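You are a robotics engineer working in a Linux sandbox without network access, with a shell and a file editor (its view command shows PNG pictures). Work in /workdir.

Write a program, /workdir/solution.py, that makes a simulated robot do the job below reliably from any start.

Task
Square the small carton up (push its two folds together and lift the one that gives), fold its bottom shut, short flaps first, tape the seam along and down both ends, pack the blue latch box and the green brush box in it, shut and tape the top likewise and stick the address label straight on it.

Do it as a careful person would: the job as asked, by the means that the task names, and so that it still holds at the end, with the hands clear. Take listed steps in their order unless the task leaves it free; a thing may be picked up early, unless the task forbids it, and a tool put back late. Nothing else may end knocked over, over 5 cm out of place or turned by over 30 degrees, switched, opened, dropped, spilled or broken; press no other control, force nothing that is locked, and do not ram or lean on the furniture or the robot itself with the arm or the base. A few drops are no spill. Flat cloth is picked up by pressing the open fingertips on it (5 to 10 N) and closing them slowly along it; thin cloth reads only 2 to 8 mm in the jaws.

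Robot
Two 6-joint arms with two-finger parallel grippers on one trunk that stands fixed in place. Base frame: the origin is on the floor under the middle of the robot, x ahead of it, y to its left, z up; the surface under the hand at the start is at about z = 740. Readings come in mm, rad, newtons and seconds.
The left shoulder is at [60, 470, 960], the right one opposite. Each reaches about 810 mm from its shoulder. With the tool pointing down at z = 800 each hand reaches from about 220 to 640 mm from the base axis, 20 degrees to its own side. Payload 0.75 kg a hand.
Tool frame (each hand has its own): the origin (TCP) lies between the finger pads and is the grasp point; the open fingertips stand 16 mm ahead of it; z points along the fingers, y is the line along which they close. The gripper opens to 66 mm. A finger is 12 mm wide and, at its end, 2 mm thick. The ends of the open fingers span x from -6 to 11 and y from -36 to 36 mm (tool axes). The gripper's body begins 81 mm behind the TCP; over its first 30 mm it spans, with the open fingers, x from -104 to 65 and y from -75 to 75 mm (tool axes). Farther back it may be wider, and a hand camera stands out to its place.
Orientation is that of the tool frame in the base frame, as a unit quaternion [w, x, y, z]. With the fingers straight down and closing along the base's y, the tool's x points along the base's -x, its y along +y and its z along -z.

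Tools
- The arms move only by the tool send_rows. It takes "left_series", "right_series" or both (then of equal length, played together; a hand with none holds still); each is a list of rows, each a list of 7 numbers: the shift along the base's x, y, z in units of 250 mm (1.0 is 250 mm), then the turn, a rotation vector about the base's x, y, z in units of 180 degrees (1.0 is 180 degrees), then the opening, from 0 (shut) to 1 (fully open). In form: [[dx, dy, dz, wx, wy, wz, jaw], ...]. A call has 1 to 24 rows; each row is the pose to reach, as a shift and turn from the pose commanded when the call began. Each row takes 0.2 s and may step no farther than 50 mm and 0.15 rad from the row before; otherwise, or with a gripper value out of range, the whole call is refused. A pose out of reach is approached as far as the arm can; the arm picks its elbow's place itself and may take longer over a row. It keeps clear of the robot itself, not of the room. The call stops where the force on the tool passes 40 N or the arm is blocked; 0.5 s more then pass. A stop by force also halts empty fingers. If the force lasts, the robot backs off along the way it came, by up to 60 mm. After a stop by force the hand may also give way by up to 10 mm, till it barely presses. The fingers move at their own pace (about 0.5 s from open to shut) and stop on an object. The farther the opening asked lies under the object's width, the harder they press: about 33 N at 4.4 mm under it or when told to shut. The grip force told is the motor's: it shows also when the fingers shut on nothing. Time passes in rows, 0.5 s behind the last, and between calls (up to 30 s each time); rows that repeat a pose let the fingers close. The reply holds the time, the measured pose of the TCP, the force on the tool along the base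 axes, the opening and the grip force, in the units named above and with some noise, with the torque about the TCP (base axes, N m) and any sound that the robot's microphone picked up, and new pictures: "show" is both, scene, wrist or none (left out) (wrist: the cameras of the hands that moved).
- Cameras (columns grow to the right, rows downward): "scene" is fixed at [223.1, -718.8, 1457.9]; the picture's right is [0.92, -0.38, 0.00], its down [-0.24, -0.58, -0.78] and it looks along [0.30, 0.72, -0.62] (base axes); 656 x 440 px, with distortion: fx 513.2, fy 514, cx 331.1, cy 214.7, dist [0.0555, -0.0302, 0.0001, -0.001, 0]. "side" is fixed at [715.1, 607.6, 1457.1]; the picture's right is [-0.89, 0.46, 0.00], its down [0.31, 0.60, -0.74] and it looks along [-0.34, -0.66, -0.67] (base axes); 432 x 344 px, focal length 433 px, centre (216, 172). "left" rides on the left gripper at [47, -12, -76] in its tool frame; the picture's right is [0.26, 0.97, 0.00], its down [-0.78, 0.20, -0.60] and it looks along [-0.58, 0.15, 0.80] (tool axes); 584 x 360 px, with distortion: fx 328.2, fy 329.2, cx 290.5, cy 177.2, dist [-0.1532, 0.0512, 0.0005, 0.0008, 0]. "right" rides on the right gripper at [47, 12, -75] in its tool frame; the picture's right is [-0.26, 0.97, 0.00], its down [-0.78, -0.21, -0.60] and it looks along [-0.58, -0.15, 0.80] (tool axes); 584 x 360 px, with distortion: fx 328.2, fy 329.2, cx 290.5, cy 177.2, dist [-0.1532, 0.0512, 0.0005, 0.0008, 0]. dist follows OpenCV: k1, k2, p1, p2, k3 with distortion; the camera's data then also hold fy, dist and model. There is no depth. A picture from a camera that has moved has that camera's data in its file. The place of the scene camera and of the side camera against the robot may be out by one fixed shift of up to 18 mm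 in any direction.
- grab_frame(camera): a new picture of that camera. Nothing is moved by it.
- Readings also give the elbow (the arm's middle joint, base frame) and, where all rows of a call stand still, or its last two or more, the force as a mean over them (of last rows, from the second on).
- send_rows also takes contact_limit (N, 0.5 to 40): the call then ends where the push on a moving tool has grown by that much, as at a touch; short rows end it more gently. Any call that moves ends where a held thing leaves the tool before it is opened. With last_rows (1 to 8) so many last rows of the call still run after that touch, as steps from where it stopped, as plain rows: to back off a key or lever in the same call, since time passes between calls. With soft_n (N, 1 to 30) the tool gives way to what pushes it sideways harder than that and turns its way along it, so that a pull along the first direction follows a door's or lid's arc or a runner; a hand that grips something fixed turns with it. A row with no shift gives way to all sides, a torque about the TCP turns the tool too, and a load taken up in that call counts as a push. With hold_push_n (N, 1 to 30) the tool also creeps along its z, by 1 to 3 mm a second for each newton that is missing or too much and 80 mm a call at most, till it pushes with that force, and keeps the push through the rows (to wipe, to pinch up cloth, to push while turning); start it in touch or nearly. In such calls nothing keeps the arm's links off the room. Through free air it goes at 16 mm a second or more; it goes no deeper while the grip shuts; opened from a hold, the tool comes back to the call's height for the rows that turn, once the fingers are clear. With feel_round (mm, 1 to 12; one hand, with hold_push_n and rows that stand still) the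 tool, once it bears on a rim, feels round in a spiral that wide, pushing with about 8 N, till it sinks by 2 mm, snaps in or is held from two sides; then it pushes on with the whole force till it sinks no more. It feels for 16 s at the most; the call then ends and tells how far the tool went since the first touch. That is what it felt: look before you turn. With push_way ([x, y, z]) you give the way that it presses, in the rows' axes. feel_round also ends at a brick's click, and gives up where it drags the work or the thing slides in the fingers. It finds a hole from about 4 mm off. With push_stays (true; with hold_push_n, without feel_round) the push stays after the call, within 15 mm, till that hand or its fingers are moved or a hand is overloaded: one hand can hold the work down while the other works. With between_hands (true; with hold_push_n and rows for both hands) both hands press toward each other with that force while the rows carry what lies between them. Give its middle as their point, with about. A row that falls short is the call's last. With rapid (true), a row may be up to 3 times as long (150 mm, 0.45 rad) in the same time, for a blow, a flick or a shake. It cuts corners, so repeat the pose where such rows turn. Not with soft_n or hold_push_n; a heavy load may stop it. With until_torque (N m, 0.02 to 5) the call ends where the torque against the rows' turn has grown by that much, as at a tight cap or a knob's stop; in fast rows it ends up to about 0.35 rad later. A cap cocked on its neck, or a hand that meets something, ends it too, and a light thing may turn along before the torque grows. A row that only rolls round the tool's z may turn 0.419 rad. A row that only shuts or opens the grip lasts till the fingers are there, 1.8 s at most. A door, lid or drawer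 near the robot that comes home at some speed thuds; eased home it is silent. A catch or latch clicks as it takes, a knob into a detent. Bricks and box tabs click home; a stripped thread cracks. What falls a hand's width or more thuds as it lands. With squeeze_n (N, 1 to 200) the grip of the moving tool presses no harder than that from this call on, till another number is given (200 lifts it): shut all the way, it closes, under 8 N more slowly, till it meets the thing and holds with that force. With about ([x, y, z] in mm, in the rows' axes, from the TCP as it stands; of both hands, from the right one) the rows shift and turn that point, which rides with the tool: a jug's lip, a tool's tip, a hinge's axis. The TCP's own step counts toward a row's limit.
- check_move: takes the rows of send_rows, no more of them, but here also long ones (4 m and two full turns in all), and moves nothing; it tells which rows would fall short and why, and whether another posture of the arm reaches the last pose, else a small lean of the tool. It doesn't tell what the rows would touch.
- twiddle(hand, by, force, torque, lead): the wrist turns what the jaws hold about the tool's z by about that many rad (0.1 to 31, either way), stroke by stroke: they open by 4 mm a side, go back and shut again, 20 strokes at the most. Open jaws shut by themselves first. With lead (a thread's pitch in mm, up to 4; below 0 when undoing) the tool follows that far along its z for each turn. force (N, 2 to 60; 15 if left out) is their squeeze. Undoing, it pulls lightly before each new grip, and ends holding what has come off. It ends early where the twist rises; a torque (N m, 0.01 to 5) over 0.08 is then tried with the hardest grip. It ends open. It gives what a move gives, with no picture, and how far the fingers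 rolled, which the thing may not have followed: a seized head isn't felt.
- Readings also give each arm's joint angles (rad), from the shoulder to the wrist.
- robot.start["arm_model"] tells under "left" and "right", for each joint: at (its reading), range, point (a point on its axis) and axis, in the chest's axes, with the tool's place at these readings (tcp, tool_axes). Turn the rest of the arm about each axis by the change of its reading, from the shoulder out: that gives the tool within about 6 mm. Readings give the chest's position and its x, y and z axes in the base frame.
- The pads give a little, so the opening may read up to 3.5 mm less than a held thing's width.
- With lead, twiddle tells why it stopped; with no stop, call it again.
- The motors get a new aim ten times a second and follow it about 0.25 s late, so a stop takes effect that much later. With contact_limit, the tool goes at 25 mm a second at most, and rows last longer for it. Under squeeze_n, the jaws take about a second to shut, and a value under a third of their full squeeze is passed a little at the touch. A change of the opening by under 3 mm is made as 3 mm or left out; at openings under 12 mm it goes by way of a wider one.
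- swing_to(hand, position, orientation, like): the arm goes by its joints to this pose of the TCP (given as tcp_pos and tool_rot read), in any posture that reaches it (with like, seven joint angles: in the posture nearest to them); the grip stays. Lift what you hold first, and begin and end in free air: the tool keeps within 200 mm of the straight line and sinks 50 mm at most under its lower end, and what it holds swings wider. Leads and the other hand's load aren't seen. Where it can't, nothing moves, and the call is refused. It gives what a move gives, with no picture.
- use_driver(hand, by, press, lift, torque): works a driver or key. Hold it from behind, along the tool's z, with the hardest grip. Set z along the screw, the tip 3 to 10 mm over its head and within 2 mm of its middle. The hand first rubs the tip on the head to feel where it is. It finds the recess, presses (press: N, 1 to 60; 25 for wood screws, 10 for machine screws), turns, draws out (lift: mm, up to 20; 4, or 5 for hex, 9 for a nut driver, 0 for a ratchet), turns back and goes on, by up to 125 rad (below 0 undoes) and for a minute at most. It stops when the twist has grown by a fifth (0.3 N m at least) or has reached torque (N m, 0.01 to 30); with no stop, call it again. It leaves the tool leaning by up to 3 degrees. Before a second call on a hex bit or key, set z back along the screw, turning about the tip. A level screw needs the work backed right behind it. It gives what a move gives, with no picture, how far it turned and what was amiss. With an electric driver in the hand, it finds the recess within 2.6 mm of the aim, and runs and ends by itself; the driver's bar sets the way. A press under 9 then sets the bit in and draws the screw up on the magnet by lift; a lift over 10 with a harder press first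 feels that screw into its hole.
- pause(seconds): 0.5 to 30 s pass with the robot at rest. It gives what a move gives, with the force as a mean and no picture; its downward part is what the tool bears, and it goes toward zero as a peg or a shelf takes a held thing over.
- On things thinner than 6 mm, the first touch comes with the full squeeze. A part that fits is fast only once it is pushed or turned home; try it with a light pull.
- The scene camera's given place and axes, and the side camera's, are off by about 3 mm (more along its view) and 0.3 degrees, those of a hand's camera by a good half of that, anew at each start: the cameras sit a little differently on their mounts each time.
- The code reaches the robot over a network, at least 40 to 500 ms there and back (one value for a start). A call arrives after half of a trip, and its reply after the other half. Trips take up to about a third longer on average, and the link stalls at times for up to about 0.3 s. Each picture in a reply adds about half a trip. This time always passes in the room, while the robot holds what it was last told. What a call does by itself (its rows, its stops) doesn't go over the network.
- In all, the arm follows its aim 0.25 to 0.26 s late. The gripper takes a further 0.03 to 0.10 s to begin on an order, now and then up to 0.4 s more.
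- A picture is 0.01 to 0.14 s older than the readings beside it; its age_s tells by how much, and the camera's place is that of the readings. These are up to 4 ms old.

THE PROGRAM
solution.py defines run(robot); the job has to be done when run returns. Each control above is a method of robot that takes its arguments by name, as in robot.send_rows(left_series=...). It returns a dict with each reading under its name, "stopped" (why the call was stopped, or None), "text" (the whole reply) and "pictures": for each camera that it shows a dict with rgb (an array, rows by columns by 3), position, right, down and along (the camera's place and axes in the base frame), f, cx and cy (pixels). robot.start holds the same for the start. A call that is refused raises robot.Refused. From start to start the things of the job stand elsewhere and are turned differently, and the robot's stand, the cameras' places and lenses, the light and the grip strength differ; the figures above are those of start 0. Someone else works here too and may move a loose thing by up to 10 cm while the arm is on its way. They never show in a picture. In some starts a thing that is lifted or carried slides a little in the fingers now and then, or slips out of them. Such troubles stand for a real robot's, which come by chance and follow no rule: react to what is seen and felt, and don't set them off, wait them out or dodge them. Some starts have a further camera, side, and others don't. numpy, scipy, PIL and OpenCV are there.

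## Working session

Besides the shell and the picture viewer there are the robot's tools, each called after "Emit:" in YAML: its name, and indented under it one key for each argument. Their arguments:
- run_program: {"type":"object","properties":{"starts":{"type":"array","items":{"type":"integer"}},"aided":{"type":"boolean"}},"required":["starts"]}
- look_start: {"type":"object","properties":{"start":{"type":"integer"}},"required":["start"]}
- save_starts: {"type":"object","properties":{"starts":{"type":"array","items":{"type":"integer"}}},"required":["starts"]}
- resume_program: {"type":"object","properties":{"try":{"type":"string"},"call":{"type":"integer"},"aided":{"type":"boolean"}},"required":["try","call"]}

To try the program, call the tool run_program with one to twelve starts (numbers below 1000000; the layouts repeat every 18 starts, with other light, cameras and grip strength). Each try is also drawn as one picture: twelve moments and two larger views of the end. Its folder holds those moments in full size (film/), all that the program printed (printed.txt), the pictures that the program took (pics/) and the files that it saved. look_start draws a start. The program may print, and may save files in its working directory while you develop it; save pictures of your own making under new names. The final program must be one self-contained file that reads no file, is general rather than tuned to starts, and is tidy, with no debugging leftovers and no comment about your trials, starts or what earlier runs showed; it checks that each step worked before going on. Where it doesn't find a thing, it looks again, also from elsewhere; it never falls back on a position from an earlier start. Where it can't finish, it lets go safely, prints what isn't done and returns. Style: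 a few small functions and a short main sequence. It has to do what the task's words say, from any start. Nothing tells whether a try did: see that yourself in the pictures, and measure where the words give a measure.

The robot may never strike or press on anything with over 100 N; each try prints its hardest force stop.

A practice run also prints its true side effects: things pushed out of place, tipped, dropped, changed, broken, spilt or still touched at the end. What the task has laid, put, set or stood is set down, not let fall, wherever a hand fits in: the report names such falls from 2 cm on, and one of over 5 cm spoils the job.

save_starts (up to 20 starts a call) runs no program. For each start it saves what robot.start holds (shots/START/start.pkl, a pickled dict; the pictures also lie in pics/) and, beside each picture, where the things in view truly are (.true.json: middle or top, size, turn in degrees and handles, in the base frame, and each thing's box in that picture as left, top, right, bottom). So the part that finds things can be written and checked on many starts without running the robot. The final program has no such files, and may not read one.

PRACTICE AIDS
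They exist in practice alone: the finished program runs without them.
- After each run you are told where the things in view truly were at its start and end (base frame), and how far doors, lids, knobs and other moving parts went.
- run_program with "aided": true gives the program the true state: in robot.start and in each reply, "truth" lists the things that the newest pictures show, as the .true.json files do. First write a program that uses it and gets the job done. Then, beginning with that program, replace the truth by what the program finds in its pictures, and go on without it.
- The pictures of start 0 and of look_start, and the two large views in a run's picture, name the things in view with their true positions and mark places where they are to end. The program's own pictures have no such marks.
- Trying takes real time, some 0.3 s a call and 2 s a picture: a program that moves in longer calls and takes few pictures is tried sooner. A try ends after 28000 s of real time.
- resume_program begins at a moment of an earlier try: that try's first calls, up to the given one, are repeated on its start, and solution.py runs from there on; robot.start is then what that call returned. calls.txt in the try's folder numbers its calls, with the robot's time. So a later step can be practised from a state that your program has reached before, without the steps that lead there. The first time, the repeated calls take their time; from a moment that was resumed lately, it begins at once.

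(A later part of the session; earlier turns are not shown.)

```bash
cd /workdir && cat src/c_look.py src/d_plan.py
```

```text
# ---------------------------------------------------------------- finding things

def look_poses(b, hand, target, distance, leans, sides):
    """Free poses from which a hand's camera has the target above and between the fingers."""
    lens, axes = b.arm[hand].lens
    sight = frame(axes @ vec(0, -0.15, 1), axes[:, 1])
    for lean, side, roll in grid(leans, sides, range(0, 360, 30)):
        ray = tilt(bearing(target - SHOULDER[hand]) + side, lean, roll)
        pose = tip(target - distance * ray[:, 2], ray @ sight.T, lens)
        if b.room(hand, pose) > 25:
            yield pose


def snap(b, hand):
    return View(b.arm[hand], b.robot.grab_frame(camera=hand)['pictures'][hand])


def look(b, hands, target, distance, lean=0, side=0):
    """Pictures of a place; a hand that cannot look as steeply as asked looks more aslant."""
    goals = {}
    for hand, more in itertools.product(hands, (0, 15, 30, 45)):
        if hand not in goals:
            poses = list(look_poses(b, hand, target, distance + more, [lean + more], [side, side - 30, side + 30]))
            if poses:
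                goals[hand] = min(poses, key=lambda p: np.abs(inverse(hand, p) - b.arm[hand].aim) @ (3, 3, 3, 1, 1, 0.7))
    if goals:
        b.travel(goals, {h: 1 for h in goals})
    return [snap(b, h) for h in goals]


def note(b, kind, x):
    """Enters a thing among the obstacles. Gives its place, with the further numbers of its shape as angles."""
    thing, box = Thing((x[0], x[1], kind.level), x[2]), bounds(kind.shape(*x[3:]), *x[:3])
    thing.kind, thing.angles, thing.half, b.things[kind.name] = kind, x[3:], box.half, box
    if kind is LABEL:
        b.things['feeder'] = thing.block((26, 0, -38), (60, 61, 38))
    if kind is LEAFLET:
        del b.things[kind.name]
        b.things.update({f'leaflet {i}': thing.block((0, 22 * i, 44 + 88 * i), (210, 97 - 22 * i, 44)) for i in range(3)})
    return thing


def numbers(thing):
    return np.r_[thing.centre[:2], thing.heading, thing.angles]


def match(views, kind, guess):
    """The numbers of the kind's shape near a guess, and whether the pictures bear them out."""
    def shape(x):
        return placed(kind.shape(*x[3:]), *x[:3])

    x = fit(views, kind.colours, shape, guess, np.r_[15, 15, 8, [8] * len(guess[3:4]), [15] * len(guess[4:])])
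    inside, outline = agreement(views, kind.colours, shape(x))
    return x, inside > 0.85 and outline > (500 if kind.name == 'carton' else 130)


def recognise(views, kind, guess):
    """As match, but if the thing is not where it was thought to be, it is sought round that place."""
    x, seen = match(views, kind, guess)
    if not seen:
        near = np.arange(-130, 131, 10)
        place = hunt(views, kind.colours, kind.shape(*guess[3:]), guess[0] + near, guess[1] + near,
                     guess[2] + np.arange(-42, 43, 7) * (2 if kind in (BLUE, GREEN) else 1))
        x, seen = match(views, kind, np.r_[place, guess[3:]])
    return x, seen


def locate(b, hands, kind, guess):
    """Looks for a thing near a guess, from elsewhere too if need be."""
    guess = vec(*guess)
    target = note(b, kind, guess).at(0)
    target[:2] = b.things[kind.name].centre[:2]
    for farther, lean, side in ((0, 0, 0), (80, 15, 40), (140, 15, -40)):
        views = look(b, hands, target, kind.distance + farther, lean + 30 * (len(hands) - 1), side)
        x, seen = recognise(views, kind, guess) if views else (guess, False)
        if seen:
            return note(b, kind, x)
    raise Failed(f'the {kind.name} is not to be seen as it should be')


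def approach(b, thing, hover, jaws=None):
    """Brings hands to their poses by a thing and makes sure that it still lies there; if not, they follow it."""
    for _ in range(4):
        goals = hover(thing)
        b.travel(goals, jaws)
        b.trim(*goals)
        views = [snap(b, h) for h in goals if b.arm[h].jaw > 0.6]
        x, seen = match(views, thing.kind, numbers(thing))
        if seen and np.abs(x - numbers(thing))[:3].max() < 5:
            return thing
        x, seen = recognise(views, thing.kind, numbers(thing))
        b.shift({h: 60 * Z for h in goals})
        thing = locate(b, list(goals), thing.kind, x if seen else numbers(thing))
    raise Failed(f'the {thing.kind.name} does not stay where it is seen')


def calibration_views(b, hand, carton):
    """Pictures of the flat carton from postures as unlike as can be."""
    spots = ((75, 0, 400), (75 - 150 * SIDE[hand], 90, 260), (75 - 150 * SIDE[hand], -90, 280))
    poses = [p for a, c, far in spots for p in look_poses(b, hand, carton.at(a, c), far, (0, 20, 35), (-60, 0, 60))]
    if len(poses) < 20:
        poses += look_poses(b, hand, carton.at(*spots[1][:2]), 420, (40, 50), (-60, 0, 60))
    check(poses, 'the carton lies too far off')
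    joints = np.array([inverse(hand, p) for p in poses]) * (2, 2, 2, 1, 1.5, 0.7)
    picks, views = [np.linalg.norm(joints - joints.mean(axis=0), axis=1).argmin()], []
    while len(picks) < 7:
        picks.append(np.linalg.norm(joints[:, None] - joints[picks], axis=2).min(axis=1).argmax())
    while picks:
        picks.sort(key=lambda i: -np.abs(inverse(hand, poses[i]) - b.arm[hand].aim).max())
        b.travel({hand: poses[picks.pop()]})
        views.append(snap(b, hand))
    b.home(hand)
    return views


def calibrate(b, views, guess):
    """Finds the flat carton's place together with how far each joint's reading and each camera's mount are off."""
    solids, arms = lying(2), list(b.arm.values())

    def shape(x):
        for arm, (offset, askew) in zip(arms, x[3:].reshape(2, 2, 6)):
            arm.aim, arm.offset, arm.askew = arm.aim + offset - arm.offset, offset, askew
        for view in views:
            view.aim()
        return placed(solids, *x[:3])

    errors = np.r_[np.radians([1, 0.6, 0.6, 2.5, 2.5, 2.5]), [1.2] * 3, np.radians([0.17] * 3)]
    x = fit(views, LYING.colours, shape, np.r_[guess, np.zeros(24)], np.r_[40, 40, 10, errors, errors], (50, 30, 15, 8, 5))
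    shown = [agreement([view], LYING.colours, shape(x)) for view in views]
    good = [view.arm.hand for view, (inside, outline) in zip(views, shown) if inside > 0.95 and outline > 250]
    return np.r_[x[:3], 2], min(map(good.count, HANDS)) >= 5 and len(good) >= 0.85 * sum(outline > 250 for _, outline in shown)


def sweep(b, lean):
    """Pictures of the whole table."""
    views = []
    for hand, spots in (('right', ((480, -560), (420, -220))), ('left', ((450, 200), (300, 230), (380, -20)))):
        for spot in spots:
            views += look(b, [hand], vec(*spot, TABLE), 450, lean)
        b.home(hand)
    return views


def survey(b):
    """Calibrates the arms on the flat carton and finds everything on the table."""
    b.things.update(near=Thing((450, 0, 778), 0, (250, 900, 38)), far=Thing((900, 0, 870), 0, (270, 900, 140)))
    b.home(*HANDS)
    for lean in (0, 20, 10):
        views = sweep(b, lean)
        place = hunt(views, LYING.colours, lying(2), np.arange(220, 640, 15), np.arange(-380, 130, 15), np.arange(-139, -40, 7))
        for hand in HANDS:
            views += calibration_views(b, hand, Thing((*place[:2], TABLE), place[2]))
        x, calibrated = calibrate(b, views, place)
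        if calibrated:
            break
    check(calibrated, 'the flat carton is not to be seen clearly')
    b.front, b.edge = table_edges(views)
    found = {LYING: note(b, LYING, x)}
    for kind, xs, ys, headings in ((BLUE, (200, 720), (-250, 480), (0, 180)), (GREEN, (200, 720), (-250, 480), (0, 180)),
                                   (LABEL, (350, 740), (-180, 400), (-60, 61)), (GUN, (420, 880), (-880, -340), (-40, 61)),
                                   (LEAFLET, (640, 960), (-520, 100), (-120, -59))):
        x, seen = match(views, kind, hunt(views, kind.colours, kind.shape(), *(np.arange(*r, 12) for r in (xs, ys, headings))))
        found[kind] = note(b, kind, x)
        if not seen and kind is not LEAFLET:
            found[kind] = locate(b, ['right' if kind is GUN else 'left'], kind, x)
    del b.things['near'], b.things['far']
    return found
# ---------------------------------------------------------------- the hands' poses at the work
# A standing carton points its length to the left hand's end; the left hand also has the side that lies across.

FOLD_FINGER, TOP_FINGER = vec(2.5, -33, TIP), vec(2.5, 33, TIP)
TOP = HINGE[0] + BOARD                                   # the shut flaps' face, from the carton's middle
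GRIP = vec(-190, 31, -2), rot(Y, -40.5) @ frame(-Z, -Y)  # the hand on the tape gun, in the gun's axes
GUN_MASS, GUN_WEIGHT, GUN_FLEX = vec(-115, 48, 0), 4.5, math.radians(4.2) / 1000
SEATS = {GREEN: 32, BLUE: -20}                           # along the carton, clear of the short flaps' swing


def stop_pose(carton, out=0., up=0.):
    """The left fingertips on the table, against the flat carton's left fold."""
    return tip(carton.at(-LONG / 2 - 2 - out, 0, up - BOARD), tilt(carton.heading, 40, -90))


def fold_pose(carton, angle, out=0., up=0.):
    """A right finger against the fold that rises."""
    c, s, _ = flat(angle)
    return tip(carton.at(LONG / 2 + WIDE * c + out, 0, WIDE * s + up), tilt(carton.heading + 180, 15, 90), FOLD_FINGER)


def bend_pose(carton, angle, up=0.):
    """The other finger on the wall that has become the top."""
    c, s, _ = flat(angle)
    return tip(carton.at(LONG / 2 + WIDE * c - 62, 0, WIDE * s - 5.5 + up), tilt(carton.heading + 180, -4, 90), TOP_FINGER)


def pinch_pose(carton, out=0., up=0.):
    """The right hand, level, on the upper bottom flap of the lying carton."""
    c, s, _ = flat(carton.angles[0])
    return carton.at(WIDE * c, 58 + out, WIDE * s + BOARD / 2 + up), frame(-carton.across, -Z)


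def hang_pose(carton, up=0.):
    """The same grip on the standing carton."""
    return carton.at(0, -(WIDE + BOARD) / 2, 58 + up), frame(-Z, carton.across)


def carry_pose(carton, up=0.):
    return tip(carton.at(0, -(WIDE + BOARD) / 2, HINGE[0] + 30 + up), frame(-Z, -carton.across))


def splay_pose(carton, hand, bend, up=0.):
    """Pinching a long flap that is bent outward."""
    s = SIDE[hand]
    pose = tip(carton.at(35 * s, s * (WIDE + BOARD) / 2, HINGE[0] + 44 + up), leaning(s * carton.along, 22, carton.across))
    return swung(pose, carton.at(0, s * WIDE / 2, HINGE[0]), rot(s * carton.along, bend))


def hold_pose(carton, up=0.):
    """The left hand on its short flap."""
    return tip(carton.at(LONG / 2 + 3, 0, HINGE[1] + 42 + up), leaning(carton.along, 5 + up / 5, -carton.along))


def crease_pose(carton, hand, inside, up, gap=SPAN):
    """Astride an end wall, the inner fingertip so far inside it and over the short flap's hinge."""
    out = SIDE[hand] * carton.along
    return tip(carton.at(SIDE[hand] * (LONG / 2 - inside), 0, HINGE[1] + up), leaning(out, 8, -out), vec(2.5, gap / 2, TIP))


def push_pose(carton, hand, bend, radius=55.):
    """Shut fingertips on the outside of a long flap."""
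    s = SIDE[hand]
    point = carton.at(0, s * WIDE / 2, HINGE[0]) + rot(-s * carton.along, bend) @ (radius * Z + 5 * s * carton.across)
    return tip(point, tilt(carton.heading + 45 + 90 * s, 45, 180))


def roof_pose(carton, up=0.):
    """The left hand astride the seam, holding both long flaps down."""
    return tip(carton.at(10, 0, TOP + up), tilt(carton.heading + 180, 40, 180))


def side_pose(carton, up=0., out=0.):
    """The left hand holding the carton down beside the seam."""
    return tip(carton.at(10, 60 + out, TOP + up), tilt(carton.heading + 120, 42))


def gun_pose(roller, axes):
    return roller + axes @ GRIP[0], axes @ GRIP[1]


def rest_pose(gun, up=0.):
    return gun_pose(gun.at(0, 0, up), rz(math.radians(gun.heading)))


def tape_pose(carton, along, up, pitch, force=np.zeros(3)):
    """The gun's roller in line with the seam, its handle at a pitch; the grip gives under the force and the weight."""
    axes = np.column_stack([-carton.along, Z, -carton.across]) @ rz(-math.radians(pitch))
    torque = np.cross(-axes @ GRIP[0], force) + np.cross(axes @ (GUN_MASS - GRIP[0]), GUN_WEIGHT * Z)
    p, R = gun_pose(carton.at(along, 0, TOP + up), axes)
    return p, turn(GUN_FLEX * (torque @ axes[:, 2]) * axes[:, 2]) @ R


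def clamp_pose(carton, hand, level, roll, lean, out=0., yaw=0.):
    """Open jaws astride one of two opposite upright edges, rolled about the diagonal between them."""
    s, bisector = SIDE[hand], unit(carton.along + carton.across)
    corner = carton.at(LONG / 2 + BOARD, WIDE / 2 + BOARD) - carton.centre
    middle = vec(*carton.centre[:2], level)
    pose = tip(middle + s * (corner + (out - 33) * bisector), leaning(s * bisector, 90 - lean, s * np.cross(Z, bisector)))
    return swung(pose, middle, rot(Z, yaw) @ rot(corner, -roll))


def box_pose(box, lean=12., up=0.):
    """The left hand on a box, its body leaned along the box."""
    return tip(box.at(0, 0, box.half[2] - 14 + up), leaning(box.along, lean, box.across))


def seat(carton, box):
    return Thing(carton.at(SEATS[box.kind], -13, TABLE + 6 + box.half[2] - carton.centre[2]), carton.heading - 90, box.half)


def label_pose(point, heading, pitch):
    """Pinching the label's end, with a finger above it and one below."""
    return tip(point, leaning(-flat(heading), 90 - pitch, Z))


def lay_pose(carton, hand, along, up):
    s = SIDE[hand]
    return label_pose(carton.at(s * along, 35 * s, TOP + up), carton.heading + 90 + 90 * s, 22)


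def dab_pose(carton, hand, along, up=0.):
    """The other hand's fingertips on the label that a hand lays."""
    s = SIDE[hand]
    return tip(carton.at(s * along, 35 * s, TOP + up), tilt(carton.heading + (-60 if s > 0 else 150), 30))


# ---------------------------------------------------------------- where to work

def best(options, margins, enough):
    """The first option with margins of at least enough, or else the one whose least margin is largest."""
    choice, top = None, -np.inf
    for option in options:
        least = enough
        for margin in margins(option):
            least = min(least, margin)
            if least <= top:
                break
        else:
            choice, top = option, least
            if top >= enough:
                break
    return choice, top


def around(place, kind, offsets, angles=()):
    """Places round a given one, the nearest first."""
    for dx, dy, dh in sorted(offsets, key=lambda d: np.linalg.norm(d * (1, 1, 2))):
        thing = Thing((place[0] + dx, place[1] + dy, kind.level), place[2] + dh)
        thing.kind, thing.angles = kind, vec(*angles)
        yield thing


def squaring_poses(carton):
    squared = next(around(numbers(carton), LYING, [np.zeros(3)], [90]))
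    yield from (('left', stop_pose(carton, out, up), 0) for out, up in ((0, 0), (15, 0), (50, 100)))
    yield from (('right', fold_pose(carton, angle, 12), SPAN) for angle in (2, 45, 90))
    yield 'right', bend_pose(carton, 140), SPAN
    yield from (('right', pinch_pose(squared, out), SPAN) for out in (0, 100))


def closing_poses(carton):
    for hand in HANDS:
        yield from ((hand, splay_pose(carton, hand, *p), 0) for p in ((0, 52), (75, 0)))
        yield from ((hand, crease_pose(carton, hand, *p), SPAN) for p in ((-22, 95), (46, 0), (36, -38)))
        yield from ((hand, push_pose(carton, hand, *p), 0) for p in ((-68, 95), (0, 55), (100, 50)))
    yield from (('left', pose, SPAN) for pose in (roof_pose(carton), roof_pose(carton, 85), side_pose(carton), hold_pose(carton, 60)))
    yield from (('right', tape_pose(carton, *p), 22) for p in ((-150, -55, 110), (-95, 16, 98), (140, 12, 30), (160, -65, 58)))


def turning_poses(carton):
    for hand in HANDS:
        yield from ((hand, clamp_pose(carton, hand, *p), SPAN)
                    for p in ((844, 0, 30, 45), (955, 0, 10), (955, 90, 0), (955, 180, -10), (816, 180, -35, 50, -10)))


def packing_poses(carton, boxes):
    yield from (('left', box_pose(seat(carton, box), up=up), SPAN) for box in boxes for up in (0, 175))
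    yield from ((hand, splay_pose(carton, hand, *p), 0) for hand in HANDS for p in ((0, 52), (75, 0)))


def upright(carton):
    return next(around(numbers(carton), UPRIGHT, [np.zeros(3)]))


def footprint(carton):
    """Points round where a standing carton is worked on and turned."""
    return np.array([vec(*carton.centre[:2], z) + 140 * flat(a) for a in range(0, 360, 10) for z in (760, 810)])


def swept(carton):
    """Points of a lying carton, flat and bent over."""
    flat_points = bounds(lying(2), *numbers(carton)[:3]).points(12)
    return np.vstack([flat_points, [carton.at(-LONG / 2 - t, c, t * 0.85) for t in range(0, 110, 20) for c in range(-127, 128, 23)]])


LOOSE = ('carton', BLUE.name, GREEN.name)


def plan_work(b, boxes):
    """Where the carton is best shut and taped, and where packed."""
    def shared(carton, poses, inset):
        yield carton.centre[0] - b.front - inset
        yield b.clearance(footprint(carton), LOOSE)
        yield from (b.room(hand, pose, gap, LOOSE + (GUN.name,)) for hand, pose, gap in poses)

    def closing(carton):
        yield from shared(carton, itertools.chain(closing_poses(carton), closing_poses(upright(carton)), turning_poses(carton)), 80)
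        yield b.clearance(placed(tape_gun().reshape(-1, 3)[:1] * 0 + carton.at(-230, 0, -60), 0, 0, 0), LOOSE + (GUN.name,)) - 40

    offsets = grid(range(-90, 91, 10), range(-120, 121, 10), range(-14, 15, 7))
    work, margin = best(around((370, -65, 137), INVERTED, offsets), closing, 18)
    packing, spare = best(around(numbers(work), UPRIGHT, offsets[offsets[:, 2] == 0]),
                          lambda carton: shared(carton, packing_poses(carton, boxes), 70), 12)
    return work, packing, margin, spare


def squaring_margins(b, carton):
    yield carton.at(75)[0] - b.front - 60
    yield b.clearance(swept(carton), LOOSE) - 5
    yield from (b.room(hand, pose, gap, LOOSE) for hand, pose, gap in squaring_poses(carton))


def plan_squaring(b, carton):
    """The nearest place at which both hands can square the carton up."""
    offsets = grid(range(-240, 141, 12), range(-120, 241, 12), [0])
    return best(around(numbers(carton), LYING, offsets, [2]), lambda place: squaring_margins(b, place), 18)


def plan_grip(b, box):
    """The end of a box toward which the hand leans, and how far."""
    ends = [Thing(box.centre, box.heading + flip, box.half) for flip in (0, 180)]
    options = [(end, lean) for lean in (12, 0, -12, 24, -24, 36, -36, 45) for end in ends]
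    return best(options, lambda o: (b.room('left', box_pose(*o, up), SPAN, [box.kind.name]) for up in (0, 50)), 12)


def plan_parking(b, box, lean, traffic):
    """The nearest place for a box that is out of the way and from which it can be packed."""
    def margins(spot):
        spot.half = box.half
        corners = spot.points(5)
        yield min(corners[:, 0].min() - b.front, b.edge - corners[:, 1].max()) + 12
        yield b.clearance(corners, ['carton', box.kind.name])
        yield spot.distance(traffic)
        yield from (b.room('left', box_pose(spot, *p), SPAN, ['carton', box.kind.name]) for p in ((12, 0), (12, 120), (lean, 0)))

    spots = grid(range(b.front + 25, 640, 15), range(-40, b.edge - 20, 15), range(0, 360, 30)) - numbers(box)
    spots[:, 2] = nearest(spots[:, 2], 0, 360)
    return best(around(numbers(box), box.kind, np.vstack([np.zeros(3), spots])), margins, 25)
```

```bash
cd /workdir && cat dev/t_plan.py dev/scene.py dev/tools.py dev/mk.py dev/fake.py
```

```text
import sys, glob, types, pickle, time; sys.path.insert(0,'/workdir/dev')
import numpy as np, cv2
from layouts import layout
S = types.ModuleType('S')
for f in sorted(glob.glob('/workdir/src/[a-d]_*.py')): exec(compile(open(f).read(), f, 'exec'), S.__dict__)
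np.set_printoptions(precision=0, suppress=True, linewidth=200)
from scene import scene, draw
ims=[]
for n in map(int,sys.argv[1].split(',')):
    b=S.Body(types.SimpleNamespace(start=pickle.load(open('/workdir/shots/%d/start.pkl'%n,'rb')))); F=scene(S,b,n); t=time.time()
    boxes=[F[S.GREEN],F[S.BLUE]]
    W,P,m1,m2=S.plan_work(b,boxes); Q,m3=S.plan_squaring(b,F[S.LYING])
    o='%2d f%d e%d W%s %.0f P%s %.0f drag%s %.0f'%(n,b.front,b.edge,S.numbers(W),m1,S.numbers(P)[:2],m2,(Q.centre-F[S.LYING].centre)[:2],m3)
    poses=[*S.squaring_poses(Q),*S.closing_poses(W),*S.closing_poses(S.upright(W)),*S.turning_poses(W),*S.packing_poses(P,boxes)]
    pts=np.vstack([S.hull(p,g) for h,p,g in poses]+[S.swept(Q),S.swept(F[S.LYING])[:288],S.footprint(W),S.footprint(P)]); pts=pts[pts[:,2]<830]
    old=dict(b.things)
    for box in boxes:
        (end,lean),m=S.plan_grip(b,box); end.kind,end.angles=box.kind,box.angles; spot,m4=S.plan_parking(b,end,lean,pts); S.note(b,box.kind,S.numbers(spot))
        o+=' | %s %d %.0f -> %s %.0f'%(box.kind.name[0],lean,m,S.numbers(spot),m4)
    print(o,'%.0fs'%(time.time()-t)); ims.append(draw(S,b,n,old,pts))
ims+=[ims[0]*0]*(-len(ims)%3); cv2.imwrite('/workdir/tmp/%s.png'%sys.argv[2],np.vstack([np.hstack(ims[i:i+3]) for i in range(0,len(ims),3)]))
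import glob,pickle,numpy as np,cv2
from layouts import layout
EDGE={0:(188,468),1:(240,476),2:(188,220),3:(176,472),4:(296,320),5:(240,480),7:(176,316),9:(244,380),10:(240,268),13:(240,468),14:(246,316),17:(290,424)}
def truths(n):
    L=layout(n%18)
    for d in glob.glob('/workdir/runs/044_start%d'%(n%18)):
        f=open(d+'/calls.pkl','rb')
        try:
            while 1:
                for t in pickle.load(f)[2].get('truth',[]): L[t['name']]=t
        except EOFError: pass
    return L
def scene(S,b,n):
    L=truths(n); b.front,b.edge=EDGE.get(n,(245,420)); g=lambda k:np.r_[L[k]['centre'][:2],L[k]['yaw']]; F={}
    F[S.LYING]=S.note(b,S.LYING,np.r_[g('small carton'),2])
    for k,name in((S.BLUE,'blue latch box'),(S.GREEN,'green brush box'),(S.LABEL,'address label')): F[k]=S.note(b,k,g(name)+(0,0,90))
    x=g('yellow tape gun') if 'yellow tape gun' in L else np.array([470,-510,10.]); F[S.GUN]=S.note(b,S.GUN,np.r_[S.placed(S.vec(141.5,-50.5,0),*x)[:2],x[2]])
    F[S.LEAFLET]=S.note(b,S.LEAFLET,g('carton leaflet') if 'carton leaflet' in L else np.array([820 if n==4 else 760,-200,-90.]))
    return F
def draw(S,b,n,old,pts):
    im=np.full((380,600,3),255,np.uint8); px=lambda p:(int(250-p[1]*.5),int(430-p[0]*.5))
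    cv2.rectangle(im,px((b.front,b.edge)),px((900,-900)),(240,225,210),-1)
    for p in pts: cv2.circle(im,px(p),1,(0,0,255) if p[2]<790 else (180,180,255),-1)
    for T,w in((old,1),(b.things,2)):
        for k,t in T.items(): cv2.polylines(im,[cv2.convexHull(np.array([px(p) for p in t.points()]))],True,{'blue box':(255,0,0),'green box':(0,160,0),'carton':(40,120,190)}.get(k,(60,60,60)),w)
    cv2.putText(im,str(n),(5,20),0,.7,(0,0,0),2); return im
import pickle, base64, time
np.set_printoptions(precision=1, suppress=True, linewidth=200)
LOG = open('log.txt', 'w'); DRY = False
def log(*a): print(*a, file=LOG, flush=True)
class Rec:
    def __init__(s, robot):
        s._r = robot; s.start = robot.start; s.Refused = robot.Refused; s.f = open('calls.pkl', 'wb'); s.n = 0; s.truth = {t['name']: t for t in robot.start.get('truth', [])}; s.last = robot.start; s.time = 0
        pickle.dump(('start', {}, s.strip(robot.start), None), s.f)
    def strip(s, r): return {k: (v if k != 'pictures' else {c: {a: b for a, b in p.items() if a != 'rgb'} for c, p in v.items()}) for k, v in r.items()}
    def __getattr__(s, n):
        def f(**k):
            r = getattr(s._r, n)(**k); s.n += 1; s.last = r; s.time = r.get('time_s', s.time)
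            pickle.dump((n, k, s.strip(r), None), s.f); s.f.flush()
            s.truth.update({t['name']: t for t in r.get('truth', [])})
            if r.get('stopped'): log('  #%d STOP' % s.n, r['stopped'][:90])
            for l in r['text'].split('\n'):
                if 'heard' in l: log('  #%d' % s.n, l[:60])
            return r
        return f
# usage: mk.py part+part+... [run start mark]     parts are looked for in src/ and dev/
import sys, glob, base64, pickle, os, py_compile
out = ''
for p in sys.argv[1].split('+'):
    f = (glob.glob('/workdir/src/%s_*.py' % p) or ['/workdir/dev/%s.py' % p])[0]; out += ('\n\n' if out else '') + open(f).read()
    if p == 'tools':
        res = None
        if len(sys.argv) > 2:
            d = '/workdir/runs/%03d_start%s' % (int(sys.argv[2]), sys.argv[3]); raw = open(d + '/mark_%s.pkl' % sys.argv[4], 'rb').read()
            res = base64.b64encode(raw).decode(); print('resume', d.split('/')[-1], 'call', pickle.loads(raw)['n'])
        out += 'RESUME = %r\n' % res
open('/workdir/solution.py', 'w').write(out); py_compile.compile('/workdir/solution.py', doraise=True)
"""A perfect robot for dry runs."""
import sys, os, pickle, importlib.util, numpy as np
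from scipy.spatial.transform import Rotation
sys.path.insert(0, '/workdir/dev'); os.chdir('/workdir/tmp')
from layouts import layout
spec = importlib.util.spec_from_file_location('sol', '/workdir/solution.py'); S = importlib.util.module_from_spec(spec); spec.loader.exec_module(S); S.DRY = True
def links(h, q):
    s = -S.SIDE[h]; e = S.SHOULDER[h] + S.rz(s * q[0]) @ S.ry(q[1]) @ S.vec(60, 0, 300); p, R = S.forward(h, q); w = p - 200 * R[:, 2]
    return np.linspace(e, w, 8)
class Fake:
    class Refused(Exception): pass
    def __init__(s, n, truth=None, verbose=False):
        s.start = pickle.load(open('/workdir/shots/%d/start.pkl' % n, 'rb')); s.t = s.n = 0; s.verbose = verbose; s.W = {}; s.tag = ''; s.extra = None
        s.truth = list((truth or layout(n)).values()); s.told, s.q, s.jaw = {}, {}, {}
        for h in S.HANDS:
            a = S.Arm(h, s.start); s.told[h], s.q[h], s.jaw[h] = a.told, a.q - S.droop(h, a.q), 1.
        s.start = dict(s.start, truth=s.truth)
    def reply(s):
        r = dict(time_s=s.t, stopped=None, text='', pictures={}, truth=s.truth)
        for h in S.HANDS:
            q = s.q[h] + S.droop(h, s.q[h]); p, R = S.forward(h, q); x, y, z, w = Rotation.from_matrix(R).as_quat()
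            r.update({h + '_tcp_pos': list(p), h + '_tool_rot': [w, x, y, z], h + '_joint angles': list(np.insert(q, 2, 0)), h + '_finger_gap': 66 * s.jaw[h], h + '_contact_force': [0, 0, 0], h + '_wrist_torque': [0, 0, 0]})
        return r
    def warn(s, key, v):
        if v > 0: key = s.tag + ':' + key; s.W[key] = max(s.W.get(key, 0), round(float(v)))
    def send_rows(s, left_series=None, right_series=None, **k):
        s.n += 1; ser = {h: r for h, r in (('left', left_series), ('right', right_series)) if r}; base = dict(s.told)
        n = len(next(iter(ser.values()))); assert n <= 24
        for i in range(n):
            for h, rows in ser.items():
                r = np.array(rows[i]); p, R = base[h][0] + 250 * r[:3], S.turn(r[3:6] * np.pi) @ base[h][1]; assert 0 <= r[6] <= 1
                assert np.linalg.norm(p - s.told[h][0]) <= 50.01 and np.linalg.norm(S.rotvec(R @ s.told[h][1].T)) <= .1501
                q = S.inverse(h, (p, R), s.q[h]); s.warn(h[0] + 'jump', np.degrees(np.abs(q - s.q[h]).max()) - 28)
                s.told[h], s.q[h], s.jaw[h] = (p, R), q, r[6]
                s.warn(h[0] + 'reach', np.linalg.norm(p - S.HAND * R[:, 2] - S.SHOULDER[h]) - 601)
                for j in range(6): s.warn('%sq%d' % (h[0], j + 1), np.degrees(max(S.LOW[j] - q[j], q[j] - S.HIGH[j])) + 1)
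                s.warn(h[0] + 'sing', 8 - np.degrees(q[4]))
            P = {h: S.hull(S.forward(h, s.q[h] + S.droop(h, s.q[h])), 66 * s.jaw[h]) for h in S.HANDS}; L = {h: links(h, s.q[h]) for h in S.HANDS}
            D = lambda a, b: np.linalg.norm(a[:, None] - b[None], axis=2).min()
            s.warn('hands', 18 - D(P['left'], P['right'])); s.warn('links', 50 - min(D(P['left'], L['right']), D(L['left'], P['right']), D(L['left'], L['right']) - 30))
            for h in ser: s.warn(h[0] + 'plinth', 8 - S.PLINTH.distance(P[h])); s.warn(h[0] + 'table', 748 - P[h][16:, 2].min())
            if s.extra: s.extra(s, P, ser)
        s.t += .2 * n + .9
        if s.verbose: print('#%d' % s.n, s.tag, *['%s%s' % (h[0], np.degrees(s.q[h]).round().astype(int)) for h in ser])
        return s.reply()
    def grab_frame(s, camera): s.n += 1; return dict(text='', pictures={}, truth=s.truth)
    def pause(s, seconds): s.n += 1; s.t += seconds; return s.reply()
if __name__ == '__main__':
    for n in map(int, sys.argv[1].split(',')):
        f = Fake(n, verbose=len(sys.argv) > 2); S.run(f); print(n, '%d s, %d calls' % (f.t, f.n), f.W)
```

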